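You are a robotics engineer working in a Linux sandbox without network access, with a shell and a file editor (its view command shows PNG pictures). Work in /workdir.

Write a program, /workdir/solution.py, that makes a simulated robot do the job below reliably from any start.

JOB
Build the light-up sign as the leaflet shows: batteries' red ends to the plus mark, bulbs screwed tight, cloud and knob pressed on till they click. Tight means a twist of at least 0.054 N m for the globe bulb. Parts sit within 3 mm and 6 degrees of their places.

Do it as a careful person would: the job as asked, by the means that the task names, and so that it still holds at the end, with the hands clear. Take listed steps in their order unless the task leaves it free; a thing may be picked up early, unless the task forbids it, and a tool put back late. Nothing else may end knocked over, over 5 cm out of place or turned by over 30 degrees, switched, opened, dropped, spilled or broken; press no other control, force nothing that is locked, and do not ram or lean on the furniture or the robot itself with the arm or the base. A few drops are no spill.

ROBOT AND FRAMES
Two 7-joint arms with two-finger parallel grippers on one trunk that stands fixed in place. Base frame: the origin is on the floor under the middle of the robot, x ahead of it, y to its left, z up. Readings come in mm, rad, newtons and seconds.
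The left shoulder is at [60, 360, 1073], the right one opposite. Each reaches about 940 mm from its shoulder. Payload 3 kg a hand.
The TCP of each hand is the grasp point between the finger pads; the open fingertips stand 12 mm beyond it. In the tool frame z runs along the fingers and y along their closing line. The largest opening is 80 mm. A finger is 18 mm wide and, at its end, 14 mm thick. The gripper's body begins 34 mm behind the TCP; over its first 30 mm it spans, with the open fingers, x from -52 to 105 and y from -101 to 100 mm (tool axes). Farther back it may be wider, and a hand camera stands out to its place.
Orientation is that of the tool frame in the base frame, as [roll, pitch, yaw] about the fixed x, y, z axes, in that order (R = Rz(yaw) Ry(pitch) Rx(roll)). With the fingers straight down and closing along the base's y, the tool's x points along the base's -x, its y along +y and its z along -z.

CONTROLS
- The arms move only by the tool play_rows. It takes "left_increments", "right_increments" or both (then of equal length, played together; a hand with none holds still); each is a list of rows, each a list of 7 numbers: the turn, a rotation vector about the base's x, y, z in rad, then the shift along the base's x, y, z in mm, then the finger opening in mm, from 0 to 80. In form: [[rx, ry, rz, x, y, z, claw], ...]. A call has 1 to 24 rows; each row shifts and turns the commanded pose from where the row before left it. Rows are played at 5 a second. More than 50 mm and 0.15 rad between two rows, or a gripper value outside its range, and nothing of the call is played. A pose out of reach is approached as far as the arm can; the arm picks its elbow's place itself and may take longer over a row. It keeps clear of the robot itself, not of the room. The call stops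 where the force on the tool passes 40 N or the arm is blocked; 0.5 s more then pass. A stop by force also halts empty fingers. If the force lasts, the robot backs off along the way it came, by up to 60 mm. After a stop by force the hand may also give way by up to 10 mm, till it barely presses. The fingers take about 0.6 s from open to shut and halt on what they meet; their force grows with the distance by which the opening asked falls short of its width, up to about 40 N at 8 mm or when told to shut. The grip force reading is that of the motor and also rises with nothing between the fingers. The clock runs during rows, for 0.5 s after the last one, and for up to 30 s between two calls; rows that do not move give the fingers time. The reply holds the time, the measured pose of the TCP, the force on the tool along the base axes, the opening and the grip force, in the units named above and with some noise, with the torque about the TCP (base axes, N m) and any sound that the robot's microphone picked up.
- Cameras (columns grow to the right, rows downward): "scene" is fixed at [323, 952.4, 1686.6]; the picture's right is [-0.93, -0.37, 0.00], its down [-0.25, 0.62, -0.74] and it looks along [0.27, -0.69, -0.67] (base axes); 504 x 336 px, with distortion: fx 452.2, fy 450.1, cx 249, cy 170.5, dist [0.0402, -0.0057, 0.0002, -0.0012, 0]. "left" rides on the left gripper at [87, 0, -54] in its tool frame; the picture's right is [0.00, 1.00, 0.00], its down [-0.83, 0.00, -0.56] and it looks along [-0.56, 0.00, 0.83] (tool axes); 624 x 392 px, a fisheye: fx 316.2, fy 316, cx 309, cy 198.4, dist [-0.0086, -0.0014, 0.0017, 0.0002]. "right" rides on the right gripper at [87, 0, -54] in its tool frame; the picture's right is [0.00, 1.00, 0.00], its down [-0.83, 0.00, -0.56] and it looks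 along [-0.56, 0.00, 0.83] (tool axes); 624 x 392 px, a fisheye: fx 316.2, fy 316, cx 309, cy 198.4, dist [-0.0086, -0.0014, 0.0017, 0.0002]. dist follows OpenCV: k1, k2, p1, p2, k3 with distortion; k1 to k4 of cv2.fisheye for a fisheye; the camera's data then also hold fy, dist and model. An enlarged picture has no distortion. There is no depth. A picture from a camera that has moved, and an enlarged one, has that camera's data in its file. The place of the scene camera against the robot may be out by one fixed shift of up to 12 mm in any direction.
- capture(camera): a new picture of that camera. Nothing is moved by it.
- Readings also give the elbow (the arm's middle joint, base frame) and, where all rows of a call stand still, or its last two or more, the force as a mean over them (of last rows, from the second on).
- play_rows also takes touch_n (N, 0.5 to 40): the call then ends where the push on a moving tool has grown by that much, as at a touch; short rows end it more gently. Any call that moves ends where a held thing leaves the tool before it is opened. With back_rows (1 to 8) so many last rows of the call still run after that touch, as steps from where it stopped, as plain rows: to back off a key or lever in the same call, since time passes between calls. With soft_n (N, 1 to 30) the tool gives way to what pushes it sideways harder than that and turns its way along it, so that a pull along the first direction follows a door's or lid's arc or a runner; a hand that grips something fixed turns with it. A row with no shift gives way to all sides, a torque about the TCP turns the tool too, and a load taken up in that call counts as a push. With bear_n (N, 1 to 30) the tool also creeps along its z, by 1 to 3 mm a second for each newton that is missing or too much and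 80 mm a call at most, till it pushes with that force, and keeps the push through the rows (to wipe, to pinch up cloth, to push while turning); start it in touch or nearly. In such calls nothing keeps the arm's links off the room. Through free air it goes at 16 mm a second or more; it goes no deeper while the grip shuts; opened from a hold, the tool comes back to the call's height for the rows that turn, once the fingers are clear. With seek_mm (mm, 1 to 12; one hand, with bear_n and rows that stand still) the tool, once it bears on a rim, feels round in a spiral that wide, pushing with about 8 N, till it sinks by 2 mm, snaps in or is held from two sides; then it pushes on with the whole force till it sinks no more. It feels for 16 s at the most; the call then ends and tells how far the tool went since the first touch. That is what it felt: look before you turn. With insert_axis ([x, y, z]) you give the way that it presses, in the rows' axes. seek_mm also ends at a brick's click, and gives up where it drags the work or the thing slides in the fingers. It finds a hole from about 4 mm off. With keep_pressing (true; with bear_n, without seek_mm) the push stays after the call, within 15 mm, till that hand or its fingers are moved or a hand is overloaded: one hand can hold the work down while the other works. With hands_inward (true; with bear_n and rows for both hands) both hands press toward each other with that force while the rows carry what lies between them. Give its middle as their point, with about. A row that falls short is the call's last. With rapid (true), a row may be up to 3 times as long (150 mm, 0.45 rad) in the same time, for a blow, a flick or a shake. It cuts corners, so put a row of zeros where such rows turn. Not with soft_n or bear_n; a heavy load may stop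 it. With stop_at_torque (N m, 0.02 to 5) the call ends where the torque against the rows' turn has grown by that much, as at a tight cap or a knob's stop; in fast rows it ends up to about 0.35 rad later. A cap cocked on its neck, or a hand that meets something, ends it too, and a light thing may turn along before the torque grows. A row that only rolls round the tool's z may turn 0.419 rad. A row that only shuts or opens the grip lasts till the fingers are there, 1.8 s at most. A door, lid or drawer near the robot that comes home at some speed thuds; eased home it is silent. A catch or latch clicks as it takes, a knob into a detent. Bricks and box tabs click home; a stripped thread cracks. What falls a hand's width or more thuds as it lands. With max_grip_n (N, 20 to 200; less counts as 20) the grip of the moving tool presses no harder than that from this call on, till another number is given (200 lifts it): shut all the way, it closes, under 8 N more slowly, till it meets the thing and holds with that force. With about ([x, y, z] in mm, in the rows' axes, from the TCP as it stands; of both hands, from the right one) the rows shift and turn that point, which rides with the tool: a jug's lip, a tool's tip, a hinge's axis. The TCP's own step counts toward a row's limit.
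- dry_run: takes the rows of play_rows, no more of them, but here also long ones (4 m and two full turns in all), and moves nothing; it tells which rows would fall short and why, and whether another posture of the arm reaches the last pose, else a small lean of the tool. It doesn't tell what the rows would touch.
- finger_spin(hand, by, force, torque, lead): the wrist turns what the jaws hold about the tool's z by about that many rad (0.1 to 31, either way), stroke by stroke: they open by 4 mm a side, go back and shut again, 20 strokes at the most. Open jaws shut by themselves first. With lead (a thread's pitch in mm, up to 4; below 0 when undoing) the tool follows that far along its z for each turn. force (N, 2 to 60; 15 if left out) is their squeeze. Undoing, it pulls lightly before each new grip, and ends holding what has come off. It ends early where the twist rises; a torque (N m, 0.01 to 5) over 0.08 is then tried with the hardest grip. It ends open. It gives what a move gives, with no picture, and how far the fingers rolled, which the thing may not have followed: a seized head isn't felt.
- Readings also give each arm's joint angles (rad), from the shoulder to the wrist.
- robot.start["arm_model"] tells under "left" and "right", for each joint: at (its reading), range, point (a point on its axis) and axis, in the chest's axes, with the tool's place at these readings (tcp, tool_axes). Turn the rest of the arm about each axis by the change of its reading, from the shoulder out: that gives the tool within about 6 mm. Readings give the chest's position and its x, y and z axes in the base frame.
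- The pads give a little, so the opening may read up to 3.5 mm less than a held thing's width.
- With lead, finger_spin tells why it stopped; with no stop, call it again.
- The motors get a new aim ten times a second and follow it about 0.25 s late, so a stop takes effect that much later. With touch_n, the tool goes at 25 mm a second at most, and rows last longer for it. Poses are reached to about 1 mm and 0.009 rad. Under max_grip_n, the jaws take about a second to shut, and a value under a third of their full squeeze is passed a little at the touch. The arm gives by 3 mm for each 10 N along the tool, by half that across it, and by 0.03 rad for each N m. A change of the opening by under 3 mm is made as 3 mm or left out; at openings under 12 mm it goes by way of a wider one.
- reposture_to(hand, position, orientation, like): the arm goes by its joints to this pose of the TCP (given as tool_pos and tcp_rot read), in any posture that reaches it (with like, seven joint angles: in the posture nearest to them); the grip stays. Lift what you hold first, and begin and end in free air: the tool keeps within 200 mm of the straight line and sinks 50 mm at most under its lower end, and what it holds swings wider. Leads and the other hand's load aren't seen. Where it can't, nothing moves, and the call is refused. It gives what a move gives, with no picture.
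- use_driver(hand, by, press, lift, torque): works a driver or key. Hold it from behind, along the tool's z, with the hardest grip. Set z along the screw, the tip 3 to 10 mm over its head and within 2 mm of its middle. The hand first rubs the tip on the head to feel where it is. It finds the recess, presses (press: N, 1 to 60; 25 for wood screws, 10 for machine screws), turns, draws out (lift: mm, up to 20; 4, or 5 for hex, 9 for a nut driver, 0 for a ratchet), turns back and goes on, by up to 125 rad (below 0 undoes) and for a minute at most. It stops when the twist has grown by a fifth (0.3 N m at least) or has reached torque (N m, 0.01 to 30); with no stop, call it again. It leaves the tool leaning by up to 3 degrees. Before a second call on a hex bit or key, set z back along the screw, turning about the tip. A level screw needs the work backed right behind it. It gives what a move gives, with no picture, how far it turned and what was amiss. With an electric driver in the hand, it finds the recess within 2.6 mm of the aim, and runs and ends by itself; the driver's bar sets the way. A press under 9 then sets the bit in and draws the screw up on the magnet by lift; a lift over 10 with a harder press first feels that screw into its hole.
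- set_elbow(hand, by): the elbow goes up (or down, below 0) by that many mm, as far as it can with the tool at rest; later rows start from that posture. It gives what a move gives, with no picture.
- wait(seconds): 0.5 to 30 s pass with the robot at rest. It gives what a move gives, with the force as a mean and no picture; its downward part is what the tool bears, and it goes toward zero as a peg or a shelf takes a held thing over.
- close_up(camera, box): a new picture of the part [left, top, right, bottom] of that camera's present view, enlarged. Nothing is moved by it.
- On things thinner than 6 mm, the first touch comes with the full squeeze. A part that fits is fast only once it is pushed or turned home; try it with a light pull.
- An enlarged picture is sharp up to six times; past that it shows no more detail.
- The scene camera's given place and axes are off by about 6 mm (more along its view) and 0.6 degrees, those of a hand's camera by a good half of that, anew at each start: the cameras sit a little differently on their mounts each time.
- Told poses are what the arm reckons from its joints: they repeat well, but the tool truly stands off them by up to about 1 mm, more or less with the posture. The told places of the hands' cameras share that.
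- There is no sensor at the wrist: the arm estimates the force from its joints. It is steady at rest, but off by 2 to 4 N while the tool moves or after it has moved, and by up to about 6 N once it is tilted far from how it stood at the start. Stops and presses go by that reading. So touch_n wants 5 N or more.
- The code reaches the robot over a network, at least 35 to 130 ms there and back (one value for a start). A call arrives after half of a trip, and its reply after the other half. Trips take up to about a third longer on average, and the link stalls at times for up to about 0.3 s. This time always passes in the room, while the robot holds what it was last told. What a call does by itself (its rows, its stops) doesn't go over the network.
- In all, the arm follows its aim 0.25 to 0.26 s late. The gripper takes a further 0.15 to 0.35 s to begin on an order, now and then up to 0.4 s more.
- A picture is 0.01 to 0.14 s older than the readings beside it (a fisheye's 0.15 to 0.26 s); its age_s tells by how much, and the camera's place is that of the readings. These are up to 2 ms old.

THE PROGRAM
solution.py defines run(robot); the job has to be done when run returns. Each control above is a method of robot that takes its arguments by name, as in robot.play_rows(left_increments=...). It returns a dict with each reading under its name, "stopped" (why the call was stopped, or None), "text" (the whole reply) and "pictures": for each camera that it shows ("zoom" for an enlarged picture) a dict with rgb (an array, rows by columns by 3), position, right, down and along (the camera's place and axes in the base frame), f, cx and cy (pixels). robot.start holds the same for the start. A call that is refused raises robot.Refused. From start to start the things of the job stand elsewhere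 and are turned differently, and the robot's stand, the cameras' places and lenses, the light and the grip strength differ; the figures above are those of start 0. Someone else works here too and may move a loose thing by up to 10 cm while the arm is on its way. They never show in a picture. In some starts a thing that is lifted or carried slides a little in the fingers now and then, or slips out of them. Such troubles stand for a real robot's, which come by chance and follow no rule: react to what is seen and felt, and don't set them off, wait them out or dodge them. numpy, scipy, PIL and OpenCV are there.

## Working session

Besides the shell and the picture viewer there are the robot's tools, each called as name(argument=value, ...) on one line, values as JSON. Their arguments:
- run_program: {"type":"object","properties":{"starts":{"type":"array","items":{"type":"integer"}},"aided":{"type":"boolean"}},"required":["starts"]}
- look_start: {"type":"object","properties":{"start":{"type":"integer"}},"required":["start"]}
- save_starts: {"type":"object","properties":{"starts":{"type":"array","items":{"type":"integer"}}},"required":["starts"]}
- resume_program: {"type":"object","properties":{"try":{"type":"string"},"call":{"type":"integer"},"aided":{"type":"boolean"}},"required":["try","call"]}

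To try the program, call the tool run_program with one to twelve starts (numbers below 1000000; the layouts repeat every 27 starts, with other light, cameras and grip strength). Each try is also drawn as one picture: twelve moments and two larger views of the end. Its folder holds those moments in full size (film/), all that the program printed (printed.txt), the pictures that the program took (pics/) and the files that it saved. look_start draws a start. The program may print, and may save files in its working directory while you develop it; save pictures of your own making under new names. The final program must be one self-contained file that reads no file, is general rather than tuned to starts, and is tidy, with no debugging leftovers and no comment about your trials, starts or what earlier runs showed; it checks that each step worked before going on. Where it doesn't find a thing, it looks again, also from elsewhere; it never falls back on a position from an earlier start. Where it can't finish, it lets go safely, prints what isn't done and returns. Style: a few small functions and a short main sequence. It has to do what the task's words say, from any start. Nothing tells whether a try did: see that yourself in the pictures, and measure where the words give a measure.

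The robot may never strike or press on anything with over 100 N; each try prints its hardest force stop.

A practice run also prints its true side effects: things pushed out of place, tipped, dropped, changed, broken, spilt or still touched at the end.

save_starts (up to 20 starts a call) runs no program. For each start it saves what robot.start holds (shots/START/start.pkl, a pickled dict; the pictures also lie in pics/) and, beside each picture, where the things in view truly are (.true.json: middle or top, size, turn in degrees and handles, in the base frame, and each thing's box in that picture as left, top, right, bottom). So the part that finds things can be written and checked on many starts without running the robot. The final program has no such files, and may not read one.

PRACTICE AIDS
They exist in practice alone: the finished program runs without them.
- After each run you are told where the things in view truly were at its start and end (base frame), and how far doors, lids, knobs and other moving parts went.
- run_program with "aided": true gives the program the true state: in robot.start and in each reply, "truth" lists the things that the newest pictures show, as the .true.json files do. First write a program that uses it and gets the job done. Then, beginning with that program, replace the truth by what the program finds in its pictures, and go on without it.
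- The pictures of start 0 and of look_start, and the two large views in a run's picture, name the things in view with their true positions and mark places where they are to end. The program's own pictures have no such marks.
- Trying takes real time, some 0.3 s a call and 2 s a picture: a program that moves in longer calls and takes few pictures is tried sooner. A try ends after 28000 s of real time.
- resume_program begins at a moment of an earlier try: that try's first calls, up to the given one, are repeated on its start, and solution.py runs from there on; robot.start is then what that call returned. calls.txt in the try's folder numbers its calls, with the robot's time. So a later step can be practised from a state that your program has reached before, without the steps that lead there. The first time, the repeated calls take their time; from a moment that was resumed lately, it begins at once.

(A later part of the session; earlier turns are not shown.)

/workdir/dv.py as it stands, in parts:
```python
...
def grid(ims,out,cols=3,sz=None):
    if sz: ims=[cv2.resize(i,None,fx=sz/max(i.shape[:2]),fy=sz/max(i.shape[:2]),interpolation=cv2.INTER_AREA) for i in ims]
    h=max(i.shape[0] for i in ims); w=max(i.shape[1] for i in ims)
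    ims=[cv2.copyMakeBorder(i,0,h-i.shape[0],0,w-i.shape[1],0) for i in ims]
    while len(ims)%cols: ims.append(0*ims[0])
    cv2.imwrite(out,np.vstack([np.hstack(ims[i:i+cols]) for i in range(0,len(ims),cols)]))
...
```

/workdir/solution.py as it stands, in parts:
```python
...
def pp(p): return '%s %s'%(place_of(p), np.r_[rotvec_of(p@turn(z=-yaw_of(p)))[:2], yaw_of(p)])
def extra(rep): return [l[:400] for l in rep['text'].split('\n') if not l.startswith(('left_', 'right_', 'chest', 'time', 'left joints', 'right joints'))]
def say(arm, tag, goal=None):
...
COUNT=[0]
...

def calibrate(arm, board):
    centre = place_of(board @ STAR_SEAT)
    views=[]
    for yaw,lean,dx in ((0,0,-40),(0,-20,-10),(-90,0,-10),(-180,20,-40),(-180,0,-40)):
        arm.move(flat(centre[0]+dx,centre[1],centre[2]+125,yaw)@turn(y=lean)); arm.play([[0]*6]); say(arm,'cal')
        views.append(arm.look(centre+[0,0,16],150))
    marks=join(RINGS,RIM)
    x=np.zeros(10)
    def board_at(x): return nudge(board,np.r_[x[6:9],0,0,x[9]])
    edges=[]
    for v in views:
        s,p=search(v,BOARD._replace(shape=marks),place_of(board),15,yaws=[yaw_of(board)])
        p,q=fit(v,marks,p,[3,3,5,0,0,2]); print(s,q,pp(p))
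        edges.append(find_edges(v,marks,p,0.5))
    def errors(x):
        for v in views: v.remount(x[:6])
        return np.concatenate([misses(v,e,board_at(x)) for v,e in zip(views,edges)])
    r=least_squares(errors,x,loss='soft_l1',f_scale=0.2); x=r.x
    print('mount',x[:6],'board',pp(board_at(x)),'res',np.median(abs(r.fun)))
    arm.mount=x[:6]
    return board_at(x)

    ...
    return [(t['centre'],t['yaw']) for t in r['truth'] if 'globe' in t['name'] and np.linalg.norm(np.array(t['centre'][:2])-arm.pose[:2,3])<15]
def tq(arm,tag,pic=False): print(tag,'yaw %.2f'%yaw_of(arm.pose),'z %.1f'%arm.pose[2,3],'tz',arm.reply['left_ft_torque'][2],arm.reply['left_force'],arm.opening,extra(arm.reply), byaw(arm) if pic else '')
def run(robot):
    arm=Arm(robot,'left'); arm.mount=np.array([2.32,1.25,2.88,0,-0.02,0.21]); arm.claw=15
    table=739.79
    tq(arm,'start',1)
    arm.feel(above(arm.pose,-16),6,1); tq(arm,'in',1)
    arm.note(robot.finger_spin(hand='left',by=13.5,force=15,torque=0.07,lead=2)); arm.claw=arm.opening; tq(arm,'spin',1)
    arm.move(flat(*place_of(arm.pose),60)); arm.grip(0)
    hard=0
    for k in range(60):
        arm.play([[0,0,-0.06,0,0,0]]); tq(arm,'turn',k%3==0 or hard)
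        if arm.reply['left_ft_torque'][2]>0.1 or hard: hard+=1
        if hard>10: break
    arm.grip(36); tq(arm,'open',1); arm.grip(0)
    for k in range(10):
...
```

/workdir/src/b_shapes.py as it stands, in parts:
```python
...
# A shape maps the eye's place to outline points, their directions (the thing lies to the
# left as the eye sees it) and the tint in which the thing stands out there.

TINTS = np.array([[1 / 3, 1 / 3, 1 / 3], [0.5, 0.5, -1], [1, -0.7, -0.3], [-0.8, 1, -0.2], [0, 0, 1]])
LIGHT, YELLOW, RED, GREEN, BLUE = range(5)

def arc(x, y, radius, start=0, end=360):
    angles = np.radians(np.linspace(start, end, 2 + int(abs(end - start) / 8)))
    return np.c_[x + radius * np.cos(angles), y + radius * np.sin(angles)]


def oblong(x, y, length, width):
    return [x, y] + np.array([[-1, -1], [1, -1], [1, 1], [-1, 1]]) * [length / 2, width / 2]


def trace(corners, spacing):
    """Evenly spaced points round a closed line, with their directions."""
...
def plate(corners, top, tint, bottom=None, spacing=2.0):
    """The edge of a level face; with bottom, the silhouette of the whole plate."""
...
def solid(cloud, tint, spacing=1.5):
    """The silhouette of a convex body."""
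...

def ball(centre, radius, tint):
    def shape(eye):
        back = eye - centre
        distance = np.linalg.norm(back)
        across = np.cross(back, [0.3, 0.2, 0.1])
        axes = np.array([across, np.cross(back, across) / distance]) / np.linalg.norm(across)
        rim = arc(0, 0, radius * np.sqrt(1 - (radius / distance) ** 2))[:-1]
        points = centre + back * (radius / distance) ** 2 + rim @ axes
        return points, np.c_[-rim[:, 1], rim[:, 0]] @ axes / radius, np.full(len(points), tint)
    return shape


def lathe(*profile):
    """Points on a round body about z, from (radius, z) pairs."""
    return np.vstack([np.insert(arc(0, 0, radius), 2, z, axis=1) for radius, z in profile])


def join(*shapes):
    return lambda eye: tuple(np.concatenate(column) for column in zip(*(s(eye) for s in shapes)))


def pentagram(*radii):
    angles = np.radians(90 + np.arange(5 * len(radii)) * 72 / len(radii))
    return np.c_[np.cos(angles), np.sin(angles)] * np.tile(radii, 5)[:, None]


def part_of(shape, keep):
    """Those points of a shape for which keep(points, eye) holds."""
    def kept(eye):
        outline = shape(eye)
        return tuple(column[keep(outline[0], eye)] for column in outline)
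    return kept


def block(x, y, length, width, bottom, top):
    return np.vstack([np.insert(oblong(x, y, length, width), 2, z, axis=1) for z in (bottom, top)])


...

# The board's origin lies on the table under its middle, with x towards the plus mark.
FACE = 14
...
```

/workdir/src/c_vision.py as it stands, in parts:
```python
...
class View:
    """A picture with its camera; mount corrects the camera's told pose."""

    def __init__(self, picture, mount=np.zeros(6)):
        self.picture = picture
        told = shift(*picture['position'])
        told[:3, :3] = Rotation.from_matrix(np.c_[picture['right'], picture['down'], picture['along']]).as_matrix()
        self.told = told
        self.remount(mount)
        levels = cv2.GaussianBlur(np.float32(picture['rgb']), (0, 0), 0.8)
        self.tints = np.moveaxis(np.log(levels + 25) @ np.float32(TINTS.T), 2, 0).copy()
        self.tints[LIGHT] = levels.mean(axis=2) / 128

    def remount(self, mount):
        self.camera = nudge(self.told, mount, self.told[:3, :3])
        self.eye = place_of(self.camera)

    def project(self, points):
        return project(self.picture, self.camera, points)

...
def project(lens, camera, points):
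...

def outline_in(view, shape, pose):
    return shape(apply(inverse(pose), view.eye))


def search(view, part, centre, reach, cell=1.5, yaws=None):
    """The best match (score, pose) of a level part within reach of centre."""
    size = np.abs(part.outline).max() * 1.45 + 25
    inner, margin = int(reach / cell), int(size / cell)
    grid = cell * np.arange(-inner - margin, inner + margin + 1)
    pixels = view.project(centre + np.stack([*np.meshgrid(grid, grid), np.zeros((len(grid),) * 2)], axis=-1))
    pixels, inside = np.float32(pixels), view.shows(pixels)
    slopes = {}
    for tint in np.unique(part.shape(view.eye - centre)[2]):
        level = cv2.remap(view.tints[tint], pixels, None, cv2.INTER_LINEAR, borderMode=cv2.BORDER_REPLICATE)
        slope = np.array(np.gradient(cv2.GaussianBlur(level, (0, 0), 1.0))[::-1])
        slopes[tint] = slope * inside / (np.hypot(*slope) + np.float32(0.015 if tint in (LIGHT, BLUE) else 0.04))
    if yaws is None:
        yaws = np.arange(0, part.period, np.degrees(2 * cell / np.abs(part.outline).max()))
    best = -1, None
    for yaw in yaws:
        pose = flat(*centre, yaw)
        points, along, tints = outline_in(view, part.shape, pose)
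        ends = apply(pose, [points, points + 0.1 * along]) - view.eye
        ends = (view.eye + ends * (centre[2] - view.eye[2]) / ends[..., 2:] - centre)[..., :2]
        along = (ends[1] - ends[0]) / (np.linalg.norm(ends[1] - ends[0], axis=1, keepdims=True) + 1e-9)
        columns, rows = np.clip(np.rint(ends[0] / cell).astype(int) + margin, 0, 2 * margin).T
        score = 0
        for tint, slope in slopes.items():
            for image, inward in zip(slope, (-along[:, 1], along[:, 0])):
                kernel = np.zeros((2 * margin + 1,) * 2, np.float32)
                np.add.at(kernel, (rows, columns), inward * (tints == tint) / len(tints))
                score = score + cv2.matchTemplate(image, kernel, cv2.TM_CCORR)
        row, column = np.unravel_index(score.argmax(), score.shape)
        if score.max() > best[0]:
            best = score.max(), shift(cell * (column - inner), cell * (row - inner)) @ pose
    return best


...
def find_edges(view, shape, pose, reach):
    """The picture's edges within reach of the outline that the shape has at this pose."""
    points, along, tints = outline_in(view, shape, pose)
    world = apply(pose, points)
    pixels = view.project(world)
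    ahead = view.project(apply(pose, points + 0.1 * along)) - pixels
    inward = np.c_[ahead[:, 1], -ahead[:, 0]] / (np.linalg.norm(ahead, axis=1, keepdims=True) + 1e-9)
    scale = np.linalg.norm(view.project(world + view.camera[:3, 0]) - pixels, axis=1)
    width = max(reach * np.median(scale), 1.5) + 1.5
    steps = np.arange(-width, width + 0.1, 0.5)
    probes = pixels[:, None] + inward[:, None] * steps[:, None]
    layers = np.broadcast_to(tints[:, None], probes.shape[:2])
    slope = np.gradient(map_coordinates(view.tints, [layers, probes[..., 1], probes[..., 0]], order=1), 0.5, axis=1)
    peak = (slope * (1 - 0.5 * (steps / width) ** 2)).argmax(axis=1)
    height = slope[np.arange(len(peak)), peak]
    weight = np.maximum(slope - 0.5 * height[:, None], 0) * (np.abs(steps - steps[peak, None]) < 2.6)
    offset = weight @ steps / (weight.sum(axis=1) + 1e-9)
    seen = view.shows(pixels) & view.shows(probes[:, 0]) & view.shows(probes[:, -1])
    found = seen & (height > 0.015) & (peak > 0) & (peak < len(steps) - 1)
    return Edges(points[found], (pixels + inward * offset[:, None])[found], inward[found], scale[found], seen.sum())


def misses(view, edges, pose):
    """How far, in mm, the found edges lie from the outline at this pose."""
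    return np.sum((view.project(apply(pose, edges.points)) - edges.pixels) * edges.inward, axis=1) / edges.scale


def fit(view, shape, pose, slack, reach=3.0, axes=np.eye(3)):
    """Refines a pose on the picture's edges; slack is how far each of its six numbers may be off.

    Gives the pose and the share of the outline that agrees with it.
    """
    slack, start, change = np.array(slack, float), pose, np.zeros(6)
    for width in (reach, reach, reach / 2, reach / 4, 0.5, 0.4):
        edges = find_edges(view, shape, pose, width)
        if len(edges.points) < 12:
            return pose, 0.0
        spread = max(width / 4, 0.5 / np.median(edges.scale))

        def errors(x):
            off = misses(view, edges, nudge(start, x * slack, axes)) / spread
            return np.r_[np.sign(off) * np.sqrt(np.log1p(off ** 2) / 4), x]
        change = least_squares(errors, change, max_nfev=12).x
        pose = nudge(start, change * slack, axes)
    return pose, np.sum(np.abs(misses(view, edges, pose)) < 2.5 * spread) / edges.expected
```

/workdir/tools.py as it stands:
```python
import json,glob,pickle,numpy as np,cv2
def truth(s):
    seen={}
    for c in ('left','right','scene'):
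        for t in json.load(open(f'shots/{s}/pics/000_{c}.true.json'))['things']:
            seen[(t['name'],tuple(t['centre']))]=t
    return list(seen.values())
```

```bash
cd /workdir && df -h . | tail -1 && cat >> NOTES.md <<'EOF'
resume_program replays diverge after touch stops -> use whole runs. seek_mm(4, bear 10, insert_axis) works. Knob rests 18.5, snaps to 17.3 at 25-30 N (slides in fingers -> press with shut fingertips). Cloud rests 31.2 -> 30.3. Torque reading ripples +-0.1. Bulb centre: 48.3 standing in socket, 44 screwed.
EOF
python3 -c "
from tools import *
for s in range(14): print(s,[(t['name'][:6],t['centre'][:2],t['yaw']) for t in truth(s) if t['name'] in ('sign board','large star','crescent moon','cloud cover')])"
cat > src/a_head.py <<'EOF'
"""Builds the light-up sign: batteries, cloud, moon, star, bulbs, knob.

The left arm finds the parts with its own camera and fits them. The board and the bulb
holder are slid within its reach where needed, and slid back at the end.
Lengths are in mm and angles in degrees. A pose is a 4 x 4 matrix in the base frame.
"""
from collections import namedtuple
from dataclasses import dataclass
from itertools import product

import cv2
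import numpy as np
from scipy.ndimage import map_coordinates
from scipy.optimize import least_squares
from scipy.spatial.transform import Rotation


class Trouble(Exception):
    """A step did not work out."""


# ---------------------------------------------------------------- poses

def shift(x=0.0, y=0.0, z=0.0):
    pose = np.eye(4)
    pose[:3, 3] = x, y, z
    return pose


def turn(x=0.0, y=0.0, z=0.0):
    pose = np.eye(4)
    pose[:3, :3] = Rotation.from_rotvec([x, y, z], degrees=True).as_matrix()
    return pose


def flat(x, y, z, yaw=0.0):
    return shift(x, y, z) @ turn(z=yaw)


def above(pose, height):
    return shift(z=height) @ pose


def place_of(pose):
    return pose[:3, 3]


def apply(pose, points):
    return np.asarray(points, float) @ pose[:3, :3].T + pose[:3, 3]


def inverse(pose):
    return np.linalg.inv(pose)


def wrap(angle):
    return (angle + 180) % 360 - 180


def yaw_of(pose):
    return np.degrees(np.arctan2(pose[1, 0] - pose[0, 1], pose[0, 0] + pose[1, 1]))


def tilt_of(pose):
    return np.degrees(np.arccos(np.clip(pose[2, 2], -1, 1)))


def rotvec_of(pose):
    return Rotation.from_matrix(pose[:3, :3]).as_rotvec(degrees=True)


def gap(a, b):
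    return np.linalg.norm(place_of(a) - place_of(b))


def twist(a, b):
    return np.linalg.norm(rotvec_of(inverse(a) @ b))


def nudge(pose, by, axes=np.eye(3)):
    """The pose shifted by by[:3] and turned about its own origin by by[3:], both along axes."""
    moved = turn(*axes @ by[3:]) @ pose
    moved[:3, 3] = place_of(pose) + axes @ by[:3]
    return moved


EOF
python3 - <<'EOF'
p='/workdir/src/b_shapes.py'; s=open(p).read()
s=s.replace('''# left as the eye sees it) and the tint in which the thing stands out there.

TINTS = np.array([[1 / 3, 1 / 3, 1 / 3], [0.5, 0.5, -1], [1, -0.7, -0.3], [-0.8, 1, -0.2], [0, 0, 1]])
LIGHT, YELLOW, RED, GREEN, BLUE = range(5)''','''# left as the eye sees it) and the tint in which the thing stands out there. Glass may look
# lighter or darker than what lies behind it.

TINTS = np.array([[1 / 3, 1 / 3, 1 / 3], [0.5, 0.5, -1], [1, -0.7, -0.3], [-0.8, 1, -0.2], [0, 0, 1]])
LIGHT, YELLOW, RED, GREEN, GLASS = range(5)''')
s=s.replace('''def ball(centre, radius, tint):
    def shape(eye):
        back = eye - centre
        distance = np.linalg.norm(back)
        across = np.cross(back, [0.3, 0.2, 0.1])
        axes = np.array([across, np.cross(back, across) / distance]) / np.linalg.norm(across)
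        rim = arc(0, 0, radius * np.sqrt(1 - (radius / distance) ** 2))[:-1]
        points = centre + back * (radius / distance) ** 2 + rim @ axes
        return points, np.c_[-rim[:, 1], rim[:, 0]] @ axes / radius, np.full(len(points), tint)
    return shape


''','')
a=s.index("# The board's origin lies")
s=s[:a]+'''def globe(eye):
    """The silhouette of a bulb's glass."""
    distance = np.linalg.norm(eye)
    across = np.cross(eye, [0.3, 0.2, 0.1])
    axes = np.array([across, np.cross(eye, across) / distance]) / np.linalg.norm(across)
    rim = arc(0, 0, GLOBE * np.sqrt(1 - (GLOBE / distance) ** 2))[:-1]
    points = eye * (GLOBE / distance) ** 2 + rim @ axes
    return points, np.c_[-rim[:, 1], rim[:, 0]] @ axes / GLOBE, np.full(len(points), GLASS)


def beside_globe(points, eye):
    return np.linalg.norm(np.cross(points, eye), axis=1) > (GLOBE + 0.5) * np.linalg.norm(points - eye, axis=1)


@dataclass(eq=False)
class Part:
    name: str
    shape: object
    outline: np.ndarray     # seen from above
    period: float = 360     # the turn after which it looks the same
    height: float = 0       # of its origin over the table
    berth: float = 8        # the room to leave round it


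GLOBE, CELL_RADIUS, CELL_BAND = 12.6, 5.1, 7.7
CELL_BODY = lathe((CELL_RADIUS, -22.1), (CELL_RADIUS, 20.6))[:, [2, 0, 1]]
CLOUD_LINE = np.vstack([arc(26, -12.5, 14, -90, 78), arc(12.3, 8.3, 18, -23, 154),
                        arc(-17.5, 10.3, 15, 22, 218), arc(-26, -12.5, 14, 103, 270)])
MOON_LINE = np.vstack([arc(0, 0, 26, 56, 304), arc(17.5, 0, 21.3, 259, 101)])
STAR_LINE = pentagram(78, 40)

BOARD = Part('board', plate(oblong(0, 0, 284, 164)[::-1], 17.4, LIGHT, spacing=4), oblong(0, 0, 300, 180), 180)
HOLDER = Part('bulb holder', solid(block(0, 0, 36, 260, 0, 19), YELLOW, 4), oblong(0, 0, 36, 260), 180)
REST = Part('battery rest', solid(block(0, 0, 39.6, 71.6, 0.3, 5), YELLOW, 3), oblong(0, 0, 40, 72), 180)
CELL = Part('battery', join(part_of(solid(CELL_BODY, GREEN), lambda points, eye: points[:, 0] < CELL_BAND),
                            part_of(solid(CELL_BODY, RED), lambda points, eye: points[:, 0] > CELL_BAND), band),
            oblong(0, 0, 44, 11), height=10.4, berth=36)
CLOUD = Part('cloud', plate(CLOUD_LINE, 14, LIGHT), CLOUD_LINE, berth=26)
MOON = Part('moon', plate(MOON_LINE, 10.5, YELLOW, 0, 1.5), MOON_LINE, berth=24)
STAR = Part('star', join(plate(STAR_LINE, 8, RED, 0, 3),
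                         *(plate(arc(x, y, 7.8)[::-1], 8, RED, 0, 3) for x, y in pentagram(50))), STAR_LINE, 72)
KNOB = Part('knob', solid(lathe((11.9, 0), (11.9, 15.5), (11, 17)), YELLOW), arc(0, 0, 12), 1)
BULB = Part('bulb', join(globe, part_of(solid(lathe((7, -9.5), (7, -13.5)), GLASS, 1), beside_globe),
                         part_of(solid(lathe((4.7, -13.5), (4.7, -22.5), (2.5, -24.5)), GLASS, 1),
                                 lambda points, eye: beside_globe(points, eye) & (points[:, 2] < -18))),
            arc(0, 0, GLOBE), 1, 32.5)
HOLES = [shift(0, y, BULB.height) for y in range(-110, 111, 55)]

# The board's origin lies on the table under its middle, with x towards the plus mark.
FACE = 14
SOCKETS = pentagram(50) + [-60, -6]
RINGS = [join(plate(arc(x, y, 7), 30, LIGHT, spacing=1.5), plate(arc(x, y, 5)[::-1], 30, LIGHT, spacing=1.5))
         for x, y in SOCKETS]
BOX = join(part_of(solid(block(88, -50, 52, 48.5, FACE, 35), LIGHT, 2), lambda points, eye: abs(points[:, 0] - 88) > 12),
           *(plate(oblong(130, -50, *size), 14.6, RED, spacing=2) for size in ((15, 3.8), (3.8, 15))))
PEGS = join(*(solid(lathe((2.5, FACE), (2.5, 21.5), (1.5, 22.5)) + [52.4, y, 0], YELLOW, 1) for y in (42.6, 61.4)))
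NUT = plate([113, 52] + 8.08 * np.array([[np.cos(a), np.sin(a)] for a in np.radians(np.arange(30, 360, 60))]),
            17, LIGHT, spacing=1)


def grasps(point, yaws, leans=(0,), depth=0):
    """Poses of the hand on a part; it touches point depth mm beyond its TCP."""
    return [flat(*point, yaw) @ turn(y=lean) @ shift(z=depth) for lean in leans for yaw in yaws]


@dataclass(eq=False)
class Step:
    part: Part
    seat: np.ndarray        # the part's place on the board
    marks: tuple            # the shapes on the board that it covers there
    grasps: list
    width: float            # between the fingers
    rest: float             # how far over its seat it lies before it is pressed or screwed home
    entry: float            # how far it slides in before that
    top: float = None       # the height on the part at which it is pressed till it clicks


ROUND = range(0, 360, 15)
STEPS = [
    *(Step(CELL, shift(88, y, 22.8), (), grasps((0, 0, 0), (0, 180), depth=9.5), 10.5, 5.5, 12, 5.2)
      for y in (-37.75, -62.25)),
    Step(CLOUD, shift(88, -50, 30.3), (BOX,), grasps((-3.5, -0.9, 17), (0, 180)), 51, 0.9, 3.8, 14),
    Step(MOON, shift(66.1, 52, FACE), (PEGS,), grasps((-13.9, 0, 7.5), (-90, 90), (0, 12, 20, 25), 9.5), 24, 0, 8.5),
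    Step(STAR, shift(-60, -6, FACE), (), grasps((0, 0, 22.5), range(18, 360, 36)), 26, 0, 16),
    *(Step(BULB, shift(*SOCKETS[k], 44), (RINGS[k],), grasps((0, 0, 0), ROUND, (0, 10, 20), 4), 25, 4.3, 6.3)
      for k in (0, 1, 4, 2, 3)),
    Step(KNOB, shift(113, 52, 17.3), (NUT,), grasps((0, 0, 18), ROUND), 24, 1.2, 10, 17),
]


'''
open(p,'w').write(s)
p='/workdir/src/c_vision.py'; s=open(p).read()
s=s.replace('''def search(view, part, centre, reach, cell=1.5, yaws=None):
    """The best match (score, pose) of a level part within reach of centre."""
    size = np.abs(part.outline).max() * 1.45 + 25
    inner, margin = int(reach / cell), int(size / cell)''','''def search(view, shape, centre, reach, cell, yaws, skip=()):
    """The best match (score, pose) of a level shape within reach of centre, but not at the points in skip."""
    points, _, tints = shape(view.eye - centre)
    inner, margin = int(reach / cell), int((np.linalg.norm(points, axis=1).max() + 25) / cell)''')
s=s.replace("np.unique(part.shape(view.eye - centre)[2])","np.unique(tints)").replace("(LIGHT, BLUE)","(LIGHT, GLASS)")
s=s.replace('''    if yaws is None:
        yaws = np.arange(0, part.period, np.degrees(2 * cell / np.abs(part.outline).max()))
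    best = -1, None''','''
    def onto_grid(points):
        rays = points - view.eye
        return (view.eye + rays * (centre[2] - view.eye[2]) / rays[..., 2:] - centre)[..., :2]

    offsets = np.stack(np.meshgrid(grid[margin:-margin], grid[margin:-margin]), axis=-1)
    allowed = np.ones(offsets.shape[:2])
    for point in skip:
        allowed[np.linalg.norm(offsets - onto_grid(point), axis=-1) < 18] = 0
    best = -1, None''')
s=s.replace('''outline_in(view, part.shape, pose)
        ends = apply(pose, [points, points + 0.1 * along]) - view.eye
        ends = (view.eye + ends * (centre[2] - view.eye[2]) / ends[..., 2:] - centre)[..., :2]''','''outline_in(view, shape, pose)
        ends = onto_grid(apply(pose, [points, points + 0.1 * along]))''')
s=s.replace("score = score + cv2.matchTemplate(image, kernel, cv2.TM_CCORR)\n        row, column = np.unravel_index(score.argmax(), score.shape)\n        if score.max() > best[0]:\n            best = score.max(), shift(cell * (column - inner), cell * (row - inner)) @ pose",
"score = score + allowed * cv2.matchTemplate(image, kernel, cv2.TM_CCORR)\n        if score.max() > best[0]:\n            best = score.max(), shift(*offsets.reshape(-1, 2)[score.argmax()]) @ pose")
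s=s.replace("    peak = (slope *","    slope[tints == GLASS] = np.abs(slope[tints == GLASS])\n    peak = (slope *")
s=s.replace("return pose, np.sum(np.abs(misses(view, edges, pose)) < 2.5 * spread) / edges.expected","return pose, np.sum(np.abs(misses(view, edges, pose)) < 0.3 + 1 / edges.scale) / edges.expected")
s=s.replace('''    def __init__(self, picture, mount=np.zeros(6)):
        self.picture = picture
        told = shift(*picture['position'])
        told[:3, :3] = Rotation.from_matrix(np.c_[picture['right'], picture['down'], picture['along']]).as_matrix()
        self.told = told
''','''    def __init__(self, picture, mount):
        self.picture = picture
        self.told = shift(*picture['position'])
        self.told[:3, :3] = Rotation.from_matrix(np.c_[picture['right'], picture['down'], picture['along']]).as_matrix()
''')
open(p,'w').write(s)
EOF
cat > src/d_arm.py <<'EOF'
# ---------------------------------------------------------------- moving
# A hand's pose is that of its TCP, with z up the wrist and x pointing away from its camera.

SHOULDERS = {'left': np.array([60, 360, 1073]), 'right': np.array([60, -360, 1073])}
STRETCH = 708       # how far the wrist may be from the shoulder
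ROLL = 155          # how far the wrist rolls from the middle of its range with ease
DOWN = turn(y=180)
STILL = [0] * 6


class Arm:
    """One arm with its gripper and its camera."""

    def __init__(self, robot, side):
        self.robot, self.side, self.shoulder = robot, side, SHOULDERS[side]
        self.clicks = 0
        self.note(robot.start)
        self.claw = 80
        self.mount = np.zeros(6)
        self.lens = robot.start['pictures'][side]
        self.camera = inverse(self.pose) @ View(self.lens, self.mount).told

    def note(self, reply):
        self.reply = reply
        self.pose = shift(*reply[self.side + '_tool_pos'])
        self.pose[:3, :3] = Rotation.from_euler('xyz', reply[self.side + '_tcp_rot']).as_matrix() @ DOWN[:3, :3]
        self.opening = reply[self.side + '_opening']
        self.clicks += any(line.startswith('heard') and ('snap' in line or 'click' in line)
                           for line in reply['text'].splitlines())

    def call(self, control, **arguments):
        try:
            self.note(getattr(self.robot, control)(**arguments))
        except self.robot.Refused as refusal:
            raise Trouble(refusal)

    def play(self, rows, **options):
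        """Plays rows of turns and shifts, until one of them is stopped."""
        for first in range(0, len(rows), 24):
            batch = [[*map(float, row), float(self.claw)] for row in rows[first:first + 24]]
            self.call('play_rows', **{self.side + '_increments': batch}, **options)
            if self.reply['stopped']:
                return

    def bearing(self, hand):
        way = place_of(hand) - self.shoulder
        return np.degrees(np.arctan2(way[1], way[0]))

    def roll(self, hand):
        return wrap(yaw_of(hand) - self.bearing(hand) + 45)

    def shortfall(self, hand):
        """How far a pose of the hand lies beyond easy reach."""
        way = apply(hand, [0, 0, 207]) - self.shoulder
        along = way @ hand[:3, 2]
        return max(np.hypot(np.sqrt(way @ way - along ** 2) - 88, along) - STRETCH, 0)

    def strain(self, hand):
        roll = abs(self.roll(hand))
        return 5 * self.shortfall(hand) + 0.3 * max(roll - ROLL, 0) + 0.01 * roll + 0.1 * tilt_of(hand)

    def move(self, goal, step=40, **options):
        """Goes straight to a pose, rolling the wrist the way that its range allows."""
        spin = self.roll(goal) + self.bearing(goal) - self.roll(self.pose) - self.bearing(self.pose)
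        if twist(self.pose, goal) < 15:
            spin = wrap(spin)
        tilt = rotvec_of(turn(z=-spin) @ goal @ inverse(self.pose))
        way = place_of(goal) - place_of(self.pose)
        count = int(max(np.linalg.norm(way) / step, (abs(spin) + np.linalg.norm(tilt)) / min(step / 2, 8))) + 1
        turns = [turn(z=spin * k / count) @ turn(*tilt * k / count) for k in range(count + 1)]
        self.play([[*np.radians(rotvec_of(b @ a.T)), *way / count] for a, b in zip(turns, turns[1:])], **options)

    def feel(self, goal, step=5, force=7):
        """Moves until it touches something twice over; tells how far it stayed off the goal."""
        for attempt in range(4):
            start = self.pose
            self.move(goal, step, touch_n=force)
            if gap(self.pose, goal) < 1.5 or (attempt and gap(self.pose, start) < 1.5):
                break
        return gap(self.pose, goal)

    def centre(self, goal):
        """Takes out what is left sideways between the hand and the goal."""
        for _ in range(5):
            way = place_of(goal)[:2] - place_of(self.pose)[:2]
            if np.linalg.norm(way) < 0.35:
                return
            self.play([[0, 0, 0, *np.clip(0.7 * way, -3, 3), 0]])

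    def grip(self, opening):
        self.claw = min(opening, 80)
        self.play([STILL] * 2)

    def look(self, point=None, size=None):
        """The whole picture, or the part that shows size mm round a point, enlarged."""
        if point is None:
            return View(self.robot.capture(camera=self.side)['pictures'][self.side], self.mount)
        camera = self.pose @ self.camera
        half = max(0.5 * size * self.lens['f'] / np.linalg.norm(point - place_of(camera)), 35)
        corner = np.array(self.lens['rgb'].shape[1::-1]) - 1
        middle = np.clip(project(self.lens, camera, point), 20, corner - 20)
        box = np.r_[np.maximum(middle - half, 0), np.minimum(middle + half, corner)]
        return View(self.robot.close_up(camera=self.side, box=[int(b) for b in box])['pictures']['zoom'], self.mount)


EOF
cat > src/e_bench.py <<'EOF'
# ---------------------------------------------------------------- finding things

LOOKOUTS = [flat(570, 130, 1050), flat(570, -60, 980), flat(620, 330, 980), flat(690, 130, 980, -90)]
PARKS = {'left': flat(450, 480, 1060), 'right': flat(450, -480, 1060)}
TILES = list(product((620, 820), (-120, 80, 280, 480)))
HOVER = 105         # the height over the table at which a hand travels
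LEVEL = [3, 3, 0, 0, 0, 4]
SURE = 0.55         # the share of its outline that a thing has to show


class Bench:
    """The arms, the table and what is known of the things on it."""

    def __init__(self, robot):
        self.arm, self.helper = Arm(robot, 'left'), Arm(robot, 'right')
        self.table = 740.0      # a first guess; calibrate measures it
        self.poses = {}         # where each loose thing was last seen
        self.slid = {BOARD: np.eye(4), HOLDER: np.eye(4)}
        self.placed = []

    def over(self, hand, extra=0):
        return above(hand, self.table + HOVER + extra - hand[2, 3])

    def marks(self):
        """What shows of the bare board."""
        return join(BOARD.shape, *(mark for step in STEPS if step not in self.placed for mark in step.marks))

    def loose(self):
        """The things that should lie on the table, the bulbs aside."""
        left = {step.part for step in STEPS if step not in self.placed}
        return [BOARD, HOLDER, REST] + [part for part in (STAR, CLOUD, MOON, KNOB, CELL) if part in left]


def travel(bench, arm, goal):
    """Takes a hand up into the free air, and there to the goal."""
    if arm.pose[2, 3] < bench.table + HOVER - 10:
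        arm.move(bench.over(arm.pose), 15)
    for _ in range(2):
        arm.move(goal)
        arm.play([STILL])
        if gap(arm.pose, goal) < 4 and twist(arm.pose, goal) < 3:
            return
    raise Trouble('the hand does not get there')


def alike(pose, other, part):
    """Of the poses at which the part looks the same, the one nearest to the other."""
    return pose @ turn(z=part.period * round(wrap(yaw_of(other) - yaw_of(pose)) / part.period))


def match(view, part, centre, reach, cell, skip=()):
    """The part's best pose near centre, after a rating of it from 0 to 1."""
    yaws = np.arange(0, part.period, np.degrees(2 * cell / np.abs(part.outline).max()))
    score, pose = search(view, part.shape, centre, reach, cell, yaws, skip)
    pose, share = fit(view, part.shape, pose, LEVEL, 1.5 * cell)
    return share * min(score / 0.5, 1), pose


def spot(bench, view, part):
    """Where a wide view shows the part, or None."""
    cell = np.clip(np.abs(part.outline).max() / 12, 2, 4)
    skip = [place_of(bench.poses[BOARD] @ step.seat) for step in bench.placed if part is not BOARD]
    if part is KNOB and MOON in bench.poses:
        skip.append(place_of(bench.poses[MOON]))
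    last, height = bench.poses.get(part), bench.table + part.height
    if last is not None:
        rating, pose = match(view, part, place_of(last), 25, cell, skip)
        if rating > 0.75:
            return alike(pose, last, part)
    rating, pose = max((match(view, part, np.r_[tile, height], 105, cell, skip) for tile in TILES), key=lambda m: m[0])
    if rating > SURE:
        return pose if last is None else alike(pose, last, part)


def survey(bench, *wanted):
    """Notes where the loose things lie now; looks from elsewhere too until the wanted ones are seen."""
    missing = bench.loose()
    bench.arm.claw = 80
    for lookout in LOOKOUTS:
        travel(bench, bench.arm, lookout)
        view = bench.arm.look()
        for part in list(missing):
            pose = spot(bench, view, part)
            if pose is not None:
                if part is BOARD and BOARD not in bench.poses:
                    pose = max(pose, pose @ turn(z=180), key=lambda p: fit(view, bench.marks(), p, LEVEL)[1])
                bench.poses[part] = pose
                missing.remove(part)
        if not set(wanted) & set(missing):
            return
    raise Trouble('no %s in sight' % ' and no '.join(part.name for part in wanted if part in missing))


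def sight(arm, part, guess):
    """The exact pose of a part that lies under the hand, about as guessed."""
    view = arm.look(place_of(guess), 2 * np.abs(part.outline).max() + 50)
    rating, pose = match(view, part, place_of(guess), 15, np.clip(np.abs(part.outline).max() / 40, 1.2, 3))
    if rating < SURE:
        raise Trouble('the %s is not where it was' % part.name)
    return alike(pose, guess, part)


def sight_board(bench, view):
    """Notes the exact pose of the board from a close view of a piece of it."""
    board, marks = bench.poses[BOARD], bench.marks()
    for reach in (3, 25):
        pose = search(view, marks, place_of(board), reach, 1.5, yaw_of(board) + np.linspace(-reach, reach, 7) / 6)[1]
        pose, share = fit(view, marks, pose, LEVEL)
        if share > 0.35:
            bench.poses[BOARD] = pose
            return pose
    raise Trouble('the board is not where it was')


def calibrate(bench):
    """Finds how the camera sits on the hand, and the table's height, from five views of the sockets."""
    arm, board, marks = bench.arm, bench.poses[BOARD], join(BOARD.shape, *RINGS)
    middle = apply(board, [*SOCKETS.mean(axis=0), 30])
    sightings = []
    for yaw, lean in ((0, 0), (0, -20), (-90, 0), (-180, 20), (-180, 0)):
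        travel(bench, arm, flat(*middle + [-35, 0, 110], yaw) @ turn(y=lean))
        view = arm.look(middle, 150)
        pose = search(view, marks, place_of(board), 20, 1.5, [yaw_of(board)])[1]
        pose, share = fit(view, marks, pose, [3, 3, 8, 0, 0, 2])
        if share < 0.7:
            raise Trouble('the sockets are not in sight')
        sightings.append((view, find_edges(view, marks, pose, 0.5)))

    def board_at(x):
        return nudge(board, np.r_[x[6:9], 0, 0, x[9]])

    def errors(x):
        for view, _ in sightings:
            view.remount(x[:6])
        return np.concatenate([misses(view, edges, board_at(x)) for view, edges in sightings])

    best = least_squares(errors, np.zeros(10), loss='soft_l1', f_scale=0.2)
    if np.percentile(np.abs(best.fun), 90) > 0.7:
        raise Trouble('the views of the sockets do not agree')
    arm.mount, bench.poses = best.x[:6], {BOARD: board_at(best.x)}
    bench.table = bench.poses[BOARD][2, 3]


# ---------------------------------------------------------------- bringing things within reach

BOX_HANDLES = grasps((88, -50, 27), (-90, 90), (0, 12, 20), 7)
CLOUD_HANDLES = grasps((84.5, -50.9, 47), (0, 180))
HOLDER_HANDLES = grasps((0, 0, 19), (-90, 90))


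def edge_points(bench, leave_out):
    """Points round the things on the table, and the room to leave by each."""
    parts = [part for part in bench.loose() if part in bench.poses and part not in leave_out]
    lines = [apply(bench.poses[part], np.insert(trace(part.outline, 5)[0], 2, 0, axis=1)) for part in parts]
    return np.vstack(lines), np.repeat([part.berth for part in parts], [len(line) for line in lines])


def clearance(points, pose, half):
    """How far the points lie, seen from above, outside an oblong with these half sides."""
    beyond = np.abs(apply(inverse(flat(*place_of(pose), yaw_of(pose))), points)[:, :2]) - half
    return np.linalg.norm(np.maximum(beyond, 0), axis=1) + np.minimum(beyond.max(axis=1), 0)


def best_stand(bench, part, cost, changes):
    """Of the changes (x, y, turn) by which the part slides without meeting anything, the cheapest one's pose."""
    start, half = bench.poses[part], part.outline.max(axis=0)
    points, berths = edge_points(bench, [part])
    room = np.minimum(berths, clearance(points, start, half) - 1)

    def stand(change, share=1.0):
        return nudge(start, share * np.array([change[0], change[1], 0, 0, 0, change[2]]))

    for change in sorted(changes, key=lambda c: cost(stand(c)) + 0.02 * np.hypot(c[0], c[1]) + 0.1 * abs(c[2])):
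        if all(np.all(clearance(points, stand(change, share), half) > room) for share in np.linspace(1, 0.1, 10)):
            return stand(change)
    return start


def slide(bench, part, cost, changes):
    """Slides the board or the bulb holder over the table, to where the cost is least."""
    if part is HOLDER:
        arm, handles, width = bench.helper, HOLDER_HANDLES, 36
    else:
        arm, width = bench.arm, 52
        handles = CLOUD_HANDLES if any(step.part is CLOUD for step in bench.placed) else BOX_HANDLES
    start = bench.poses[part]
    handle = min(handles, key=lambda handle: arm.strain(start @ handle))
    goal = best_stand(bench, part, lambda pose: cost(pose) + 5 * arm.shortfall(pose @ handle), changes)
    if gap(start, goal) + twist(start, goal) < 4:
        return
    if arm is bench.helper:
        travel(bench, bench.arm, PARKS['left'])
    try:
        arm.claw = width + 20
        travel(bench, arm, bench.over(start @ handle))
        if part is BOARD:
            seen = sight_board(bench, arm.look(place_of(start @ handle), 170))
        else:
            seen = sight(arm, part, start)
        if gap(seen, start) > 12 or arm.feel(seen @ handle) > 3:
            raise Trouble('the %s is not where it was' % part.name)
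        arm.grip(0)
        if abs(arm.opening - width) > 6:
            raise Trouble('the %s is not in the fingers' % part.name)
        before = arm.pose
        arm.feel(goal @ inverse(start) @ before, force=14)
        bench.slid[part] = arm.pose @ inverse(before) @ bench.slid[part]
        moved = arm.pose @ inverse(before) @ start
        bench.poses[part] = flat(*place_of(moved)[:2], bench.table, yaw_of(moved))
    finally:
        arm.grip(width + 14)
        travel(bench, arm, PARKS['right'] if arm is bench.helper else bench.over(arm.pose))
    survey(bench, part)


def bring_seats(bench, steps):
    """Slides the board so that an upright hand gets to these seats, or as near as may be."""
    def cost(board):
        return max(bench.arm.shortfall(above(board @ step.seat, 8)) for step in steps)
    if cost(bench.poses[BOARD]) > 0:
        slide(bench, BOARD, cost, product(range(-90, 11, 6), range(-20, 221, 10), (-10, -5, 0, 5)))


def bring_bulbs(bench):
    """Slides the holder so that an upright hand gets to its bulbs, or as near as may be."""
    def cost(holder):
        overhang = max(bench.poses[REST][0, 3] + 25 - holder[0, 3], 0)
        return max(bench.arm.shortfall(holder @ hole) for hole in HOLES[::4]) + 10 * overhang
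    slide(bench, HOLDER, cost, product(range(-200, 41, 10), range(0, 121, 10), range(-10, 61, 10)))


def slide_back(bench, part):
    """Undoes the slides of the board or the holder."""
    survey(bench, part)
    home, now = inverse(bench.slid[part]) @ bench.poses[part], bench.poses[part]
    way, angle = place_of(home) - place_of(now), wrap(yaw_of(home) - yaw_of(now))
    changes = product(way[0] + np.arange(-32, 9, 4), way[1] + np.arange(-8, 33, 4), [angle])
    slide(bench, part, lambda pose: gap(pose, home), changes)
    if gap(bench.poses[part], home) > 40:
        raise Trouble('the %s is not back in its place' % part.name)


EOF
cat > src/f_steps.py <<'EOF'
# ---------------------------------------------------------------- fitting the parts

FINGER = 16
SLACK = 6           # the room between each open finger and the part


def choose_grasp(bench, step, pose):
    """The grasp that suits both where the part lies and its seat, and the seat as turned for that grasp."""
    arm, board = bench.arm, bench.poses[BOARD]
    points = edge_points(bench, [step.part, REST] if step.part is CELL else [step.part, HOLDER])[0]
    spins = range(0, 360, 30) if step.part.period == 1 else [0]
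    if 1 < step.part.period < 360:
        spins = [yaw_of(inverse(board @ step.seat) @ alike(board @ step.seat, pose, step.part))]
    seats = [step.seat @ turn(z=spin) for spin in spins]

    def cost(grasp, seat):
        room = clearance(points, pose @ grasp, [9, step.width / 2 + SLACK + FINGER]).min()
        return arm.strain(pose @ grasp) + arm.strain(board @ seat @ grasp) + 2 * max(5 - room, 0)
    return min(product(step.grasps, seats), key=lambda pair: cost(*pair))


def look_at_hold(arm, part, hold):
    return arm.look(place_of(arm.pose @ hold), 2.6 * np.abs(part.outline).max() + 30)


def pick(bench, step, pose):
    """Takes the part up; gives its pose in the hand and its seat."""
    arm, part = bench.arm, step.part
    grasp, seat = choose_grasp(bench, step, pose)
    arm.claw = step.width + 2 * SLACK
    travel(bench, arm, bench.over(pose @ grasp))
    pose = sight(arm, part, pose)
    if arm.feel(pose @ grasp) > 2.5:
        raise Trouble('the fingers do not get down by the %s' % part.name)
    arm.grip(0)
    hold = inverse(arm.pose) @ pose
    seen, share = fit(look_at_hold(arm, part, hold), part.shape, pose, [2, 2, 0, 0, 0, 3 * (part.period > 1)])
    if abs(arm.opening - step.width + 1) > 3.5 or share < 0.4:
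        raise Trouble('the %s is not well in the fingers' % part.name)
    return inverse(arm.pose) @ seen, seat


def check_hold(arm, step, hold):
    """The part's pose in the hand as it is now."""
    if arm.opening < step.width / 2:
        raise Trouble('the %s slipped out of the fingers' % step.part.name)
    view, pose = look_at_hold(arm, step.part, hold), arm.pose @ hold
    slack = [3, 1, 3, 2, 6, 3 * (step.part.period > 1)]
    seen, share = fit(view, step.part.shape, pose, slack, 4, arm.pose[:3, :3])
    if share < 0.4:
        raise Trouble('the %s has turned in the fingers' % step.part.name)
    way, ray = place_of(seen) - place_of(pose), place_of(pose) - view.eye
    if np.linalg.norm(np.cross(way, ray)) < 0.7 * np.linalg.norm(ray) and gap(seen, pose) < 2 and twist(seen, pose) < 3:
        return hold
    return inverse(arm.pose) @ seen


def insert(bench, step, hold, seat):
    """Lowers the held part into its seat and lets go of it."""
    arm = bench.arm
    for _ in range(3):
        travel(bench, arm, bench.over(bench.poses[BOARD] @ seat @ inverse(hold), 20))
        hold = check_hold(arm, step, hold)
        board = sight_board(bench, arm.look(place_of(bench.poses[BOARD] @ seat), 150))
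        goal = above(board @ seat, step.rest) @ inverse(hold)
        arm.feel(above(goal, step.entry + 3))
        arm.centre(goal)
        if arm.feel(goal, 1) > step.entry / 2:
            arm.play([STILL] * 3, bear_n=8, seek_mm=3, insert_axis=[0, 0, -1])
        if arm.pose[2, 3] - goal[2, 3] < step.entry / 2:
            arm.grip(step.width + 5)
            return
    raise Trouble('the %s does not go into its place' % step.part.name)


def offset_at_seat(bench, step, height):
    """How far the part lies, as seen from above, from being height mm over its seat."""
    arm, part = bench.arm, step.part
    travel(bench, arm, bench.over(arm.pose, 10))
    view = arm.look(place_of(bench.poses[BOARD] @ step.seat), max(130, 2.4 * np.abs(part.outline).max()))
    goal = above(sight_board(bench, view) @ step.seat, height)
    pose, share = fit(view, part.shape, goal, [3, 3, 0, 0, 0, 4 * (part.period > 1)], 4)
    return gap(pose, goal) + twist(pose, goal) / 4 if share > 0.45 else np.inf


def upright(bench, step, height):
    """An upright pose of the hand over the part's seat, along the board."""
    seat = above(bench.poses[BOARD] @ step.seat, height)
    return min(seat, seat @ turn(z=180), key=bench.arm.strain)


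def press(bench, step, clicks):
    """Presses the part with the shut fingertips, harder and harder, till it clicks."""
    arm, top = bench.arm, upright(bench, step, step.top + 12.5)
    arm.claw = 0
    travel(bench, arm, bench.over(top))
    arm.feel(above(top, step.rest + 3))
    if arm.pose[2, 3] > top[2, 3] + step.rest + 5:
        raise Trouble('the %s stands too high' % step.part.name)
    for force in (12, 18, 24, 30, 30):
        if arm.clicks == clicks:
            arm.play([STILL] * 8, bear_n=force, soft_n=3)
    if arm.clicks == clicks:
        arm.feel(above(arm.pose, -8), 1, 12)
    if arm.clicks == clicks:
        raise Trouble('the %s does not click' % step.part.name)


def screw(bench, step):
    """Turns a bulb that stands in its socket until it is tight."""
    arm, seat = bench.arm, place_of(bench.poses[BOARD] @ step.seat)
    grasp = flat(*seat + [0, 0, step.rest + 3], arm.bearing(shift(*seat)) + 20)
    arm.claw = step.width + 10
    travel(bench, arm, bench.over(grasp))
    if arm.feel(grasp) > 2.5:
        raise Trouble('the fingers do not get down by the bulb')
    arm.centre(grasp)
    for torque in (0.07, 0.15):
        arm.call('finger_spin', hand=arm.side, by=25, force=15, torque=torque, lead=2)
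        arm.claw = arm.opening
    if 'twist' not in arm.reply['text'] or offset_at_seat(bench, step, 0) > 1.3:
        raise Trouble('the bulb is not tight')


def find(bench, step):
    """Gets the part and its seat within reach; gives the part's pose."""
    part = step.part
    survey(bench, BOARD, HOLDER if part is BULB else part)
    later = STEPS[STEPS.index(step):]
    bring_seats(bench, later if part is BULB else [s for s in later if s.part is part])
    if part is not BULB:
        return bench.poses[part]
    if not any(s.part is BULB for s in bench.placed):
        bring_bulbs(bench)
    bulbs = sorted((bench.poses[HOLDER] @ hole for hole in HOLES), key=lambda bulb: bulb[0, 3])
    return bulbs[sum(s.part is BULB for s in bench.placed)]


def fit_part(bench, step):
    clicks = bench.arm.clicks
    if step not in bench.placed:
        hold, seat = pick(bench, step, find(bench, step))
        insert(bench, step, hold, seat)
        bench.placed.append(step)
        if offset_at_seat(bench, step, step.rest) > 2.2:
            bench.placed.remove(step)
            raise Trouble('the %s does not sit in its place' % step.part.name)
    if step.top:
        press(bench, step, clicks)
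    if step.part is BULB:
        screw(bench, step)


def prepare(bench):
    travel(bench, bench.helper, PARKS['right'])
    survey(bench, BOARD)
    calibrate(bench)


def persist(bench, action, *arguments):
    """Tries an action a few times; tells whether it worked."""
    for _ in range(3):
        try:
            action(bench, *arguments)
            return True
        except Trouble as trouble:
            print('trouble:', trouble)
    return False


def run(robot):
    bench = Bench(robot)
    persist(bench, prepare)
    for step in STEPS:
        if not persist(bench, fit_part, step):
            print('not done:', step.part.name)
            break
    for part in (HOLDER, BOARD):
        persist(bench, slide_back, part)
    travel(bench, bench.arm, PARKS['left'])
EOF
cat > src/z_debug.py <<'EOF'


# ---- dev logging
import pickle, sys, time, traceback
np.set_printoptions(precision=2, suppress=True, linewidth=200)
def pp(p): return '(%.1f %.1f %.1f | %.1f %.1f %.1f)'%(*place_of(p), *rotvec_of(turn(z=-yaw_of(p))@p)[:2], yaw_of(p))
def extra(rep):
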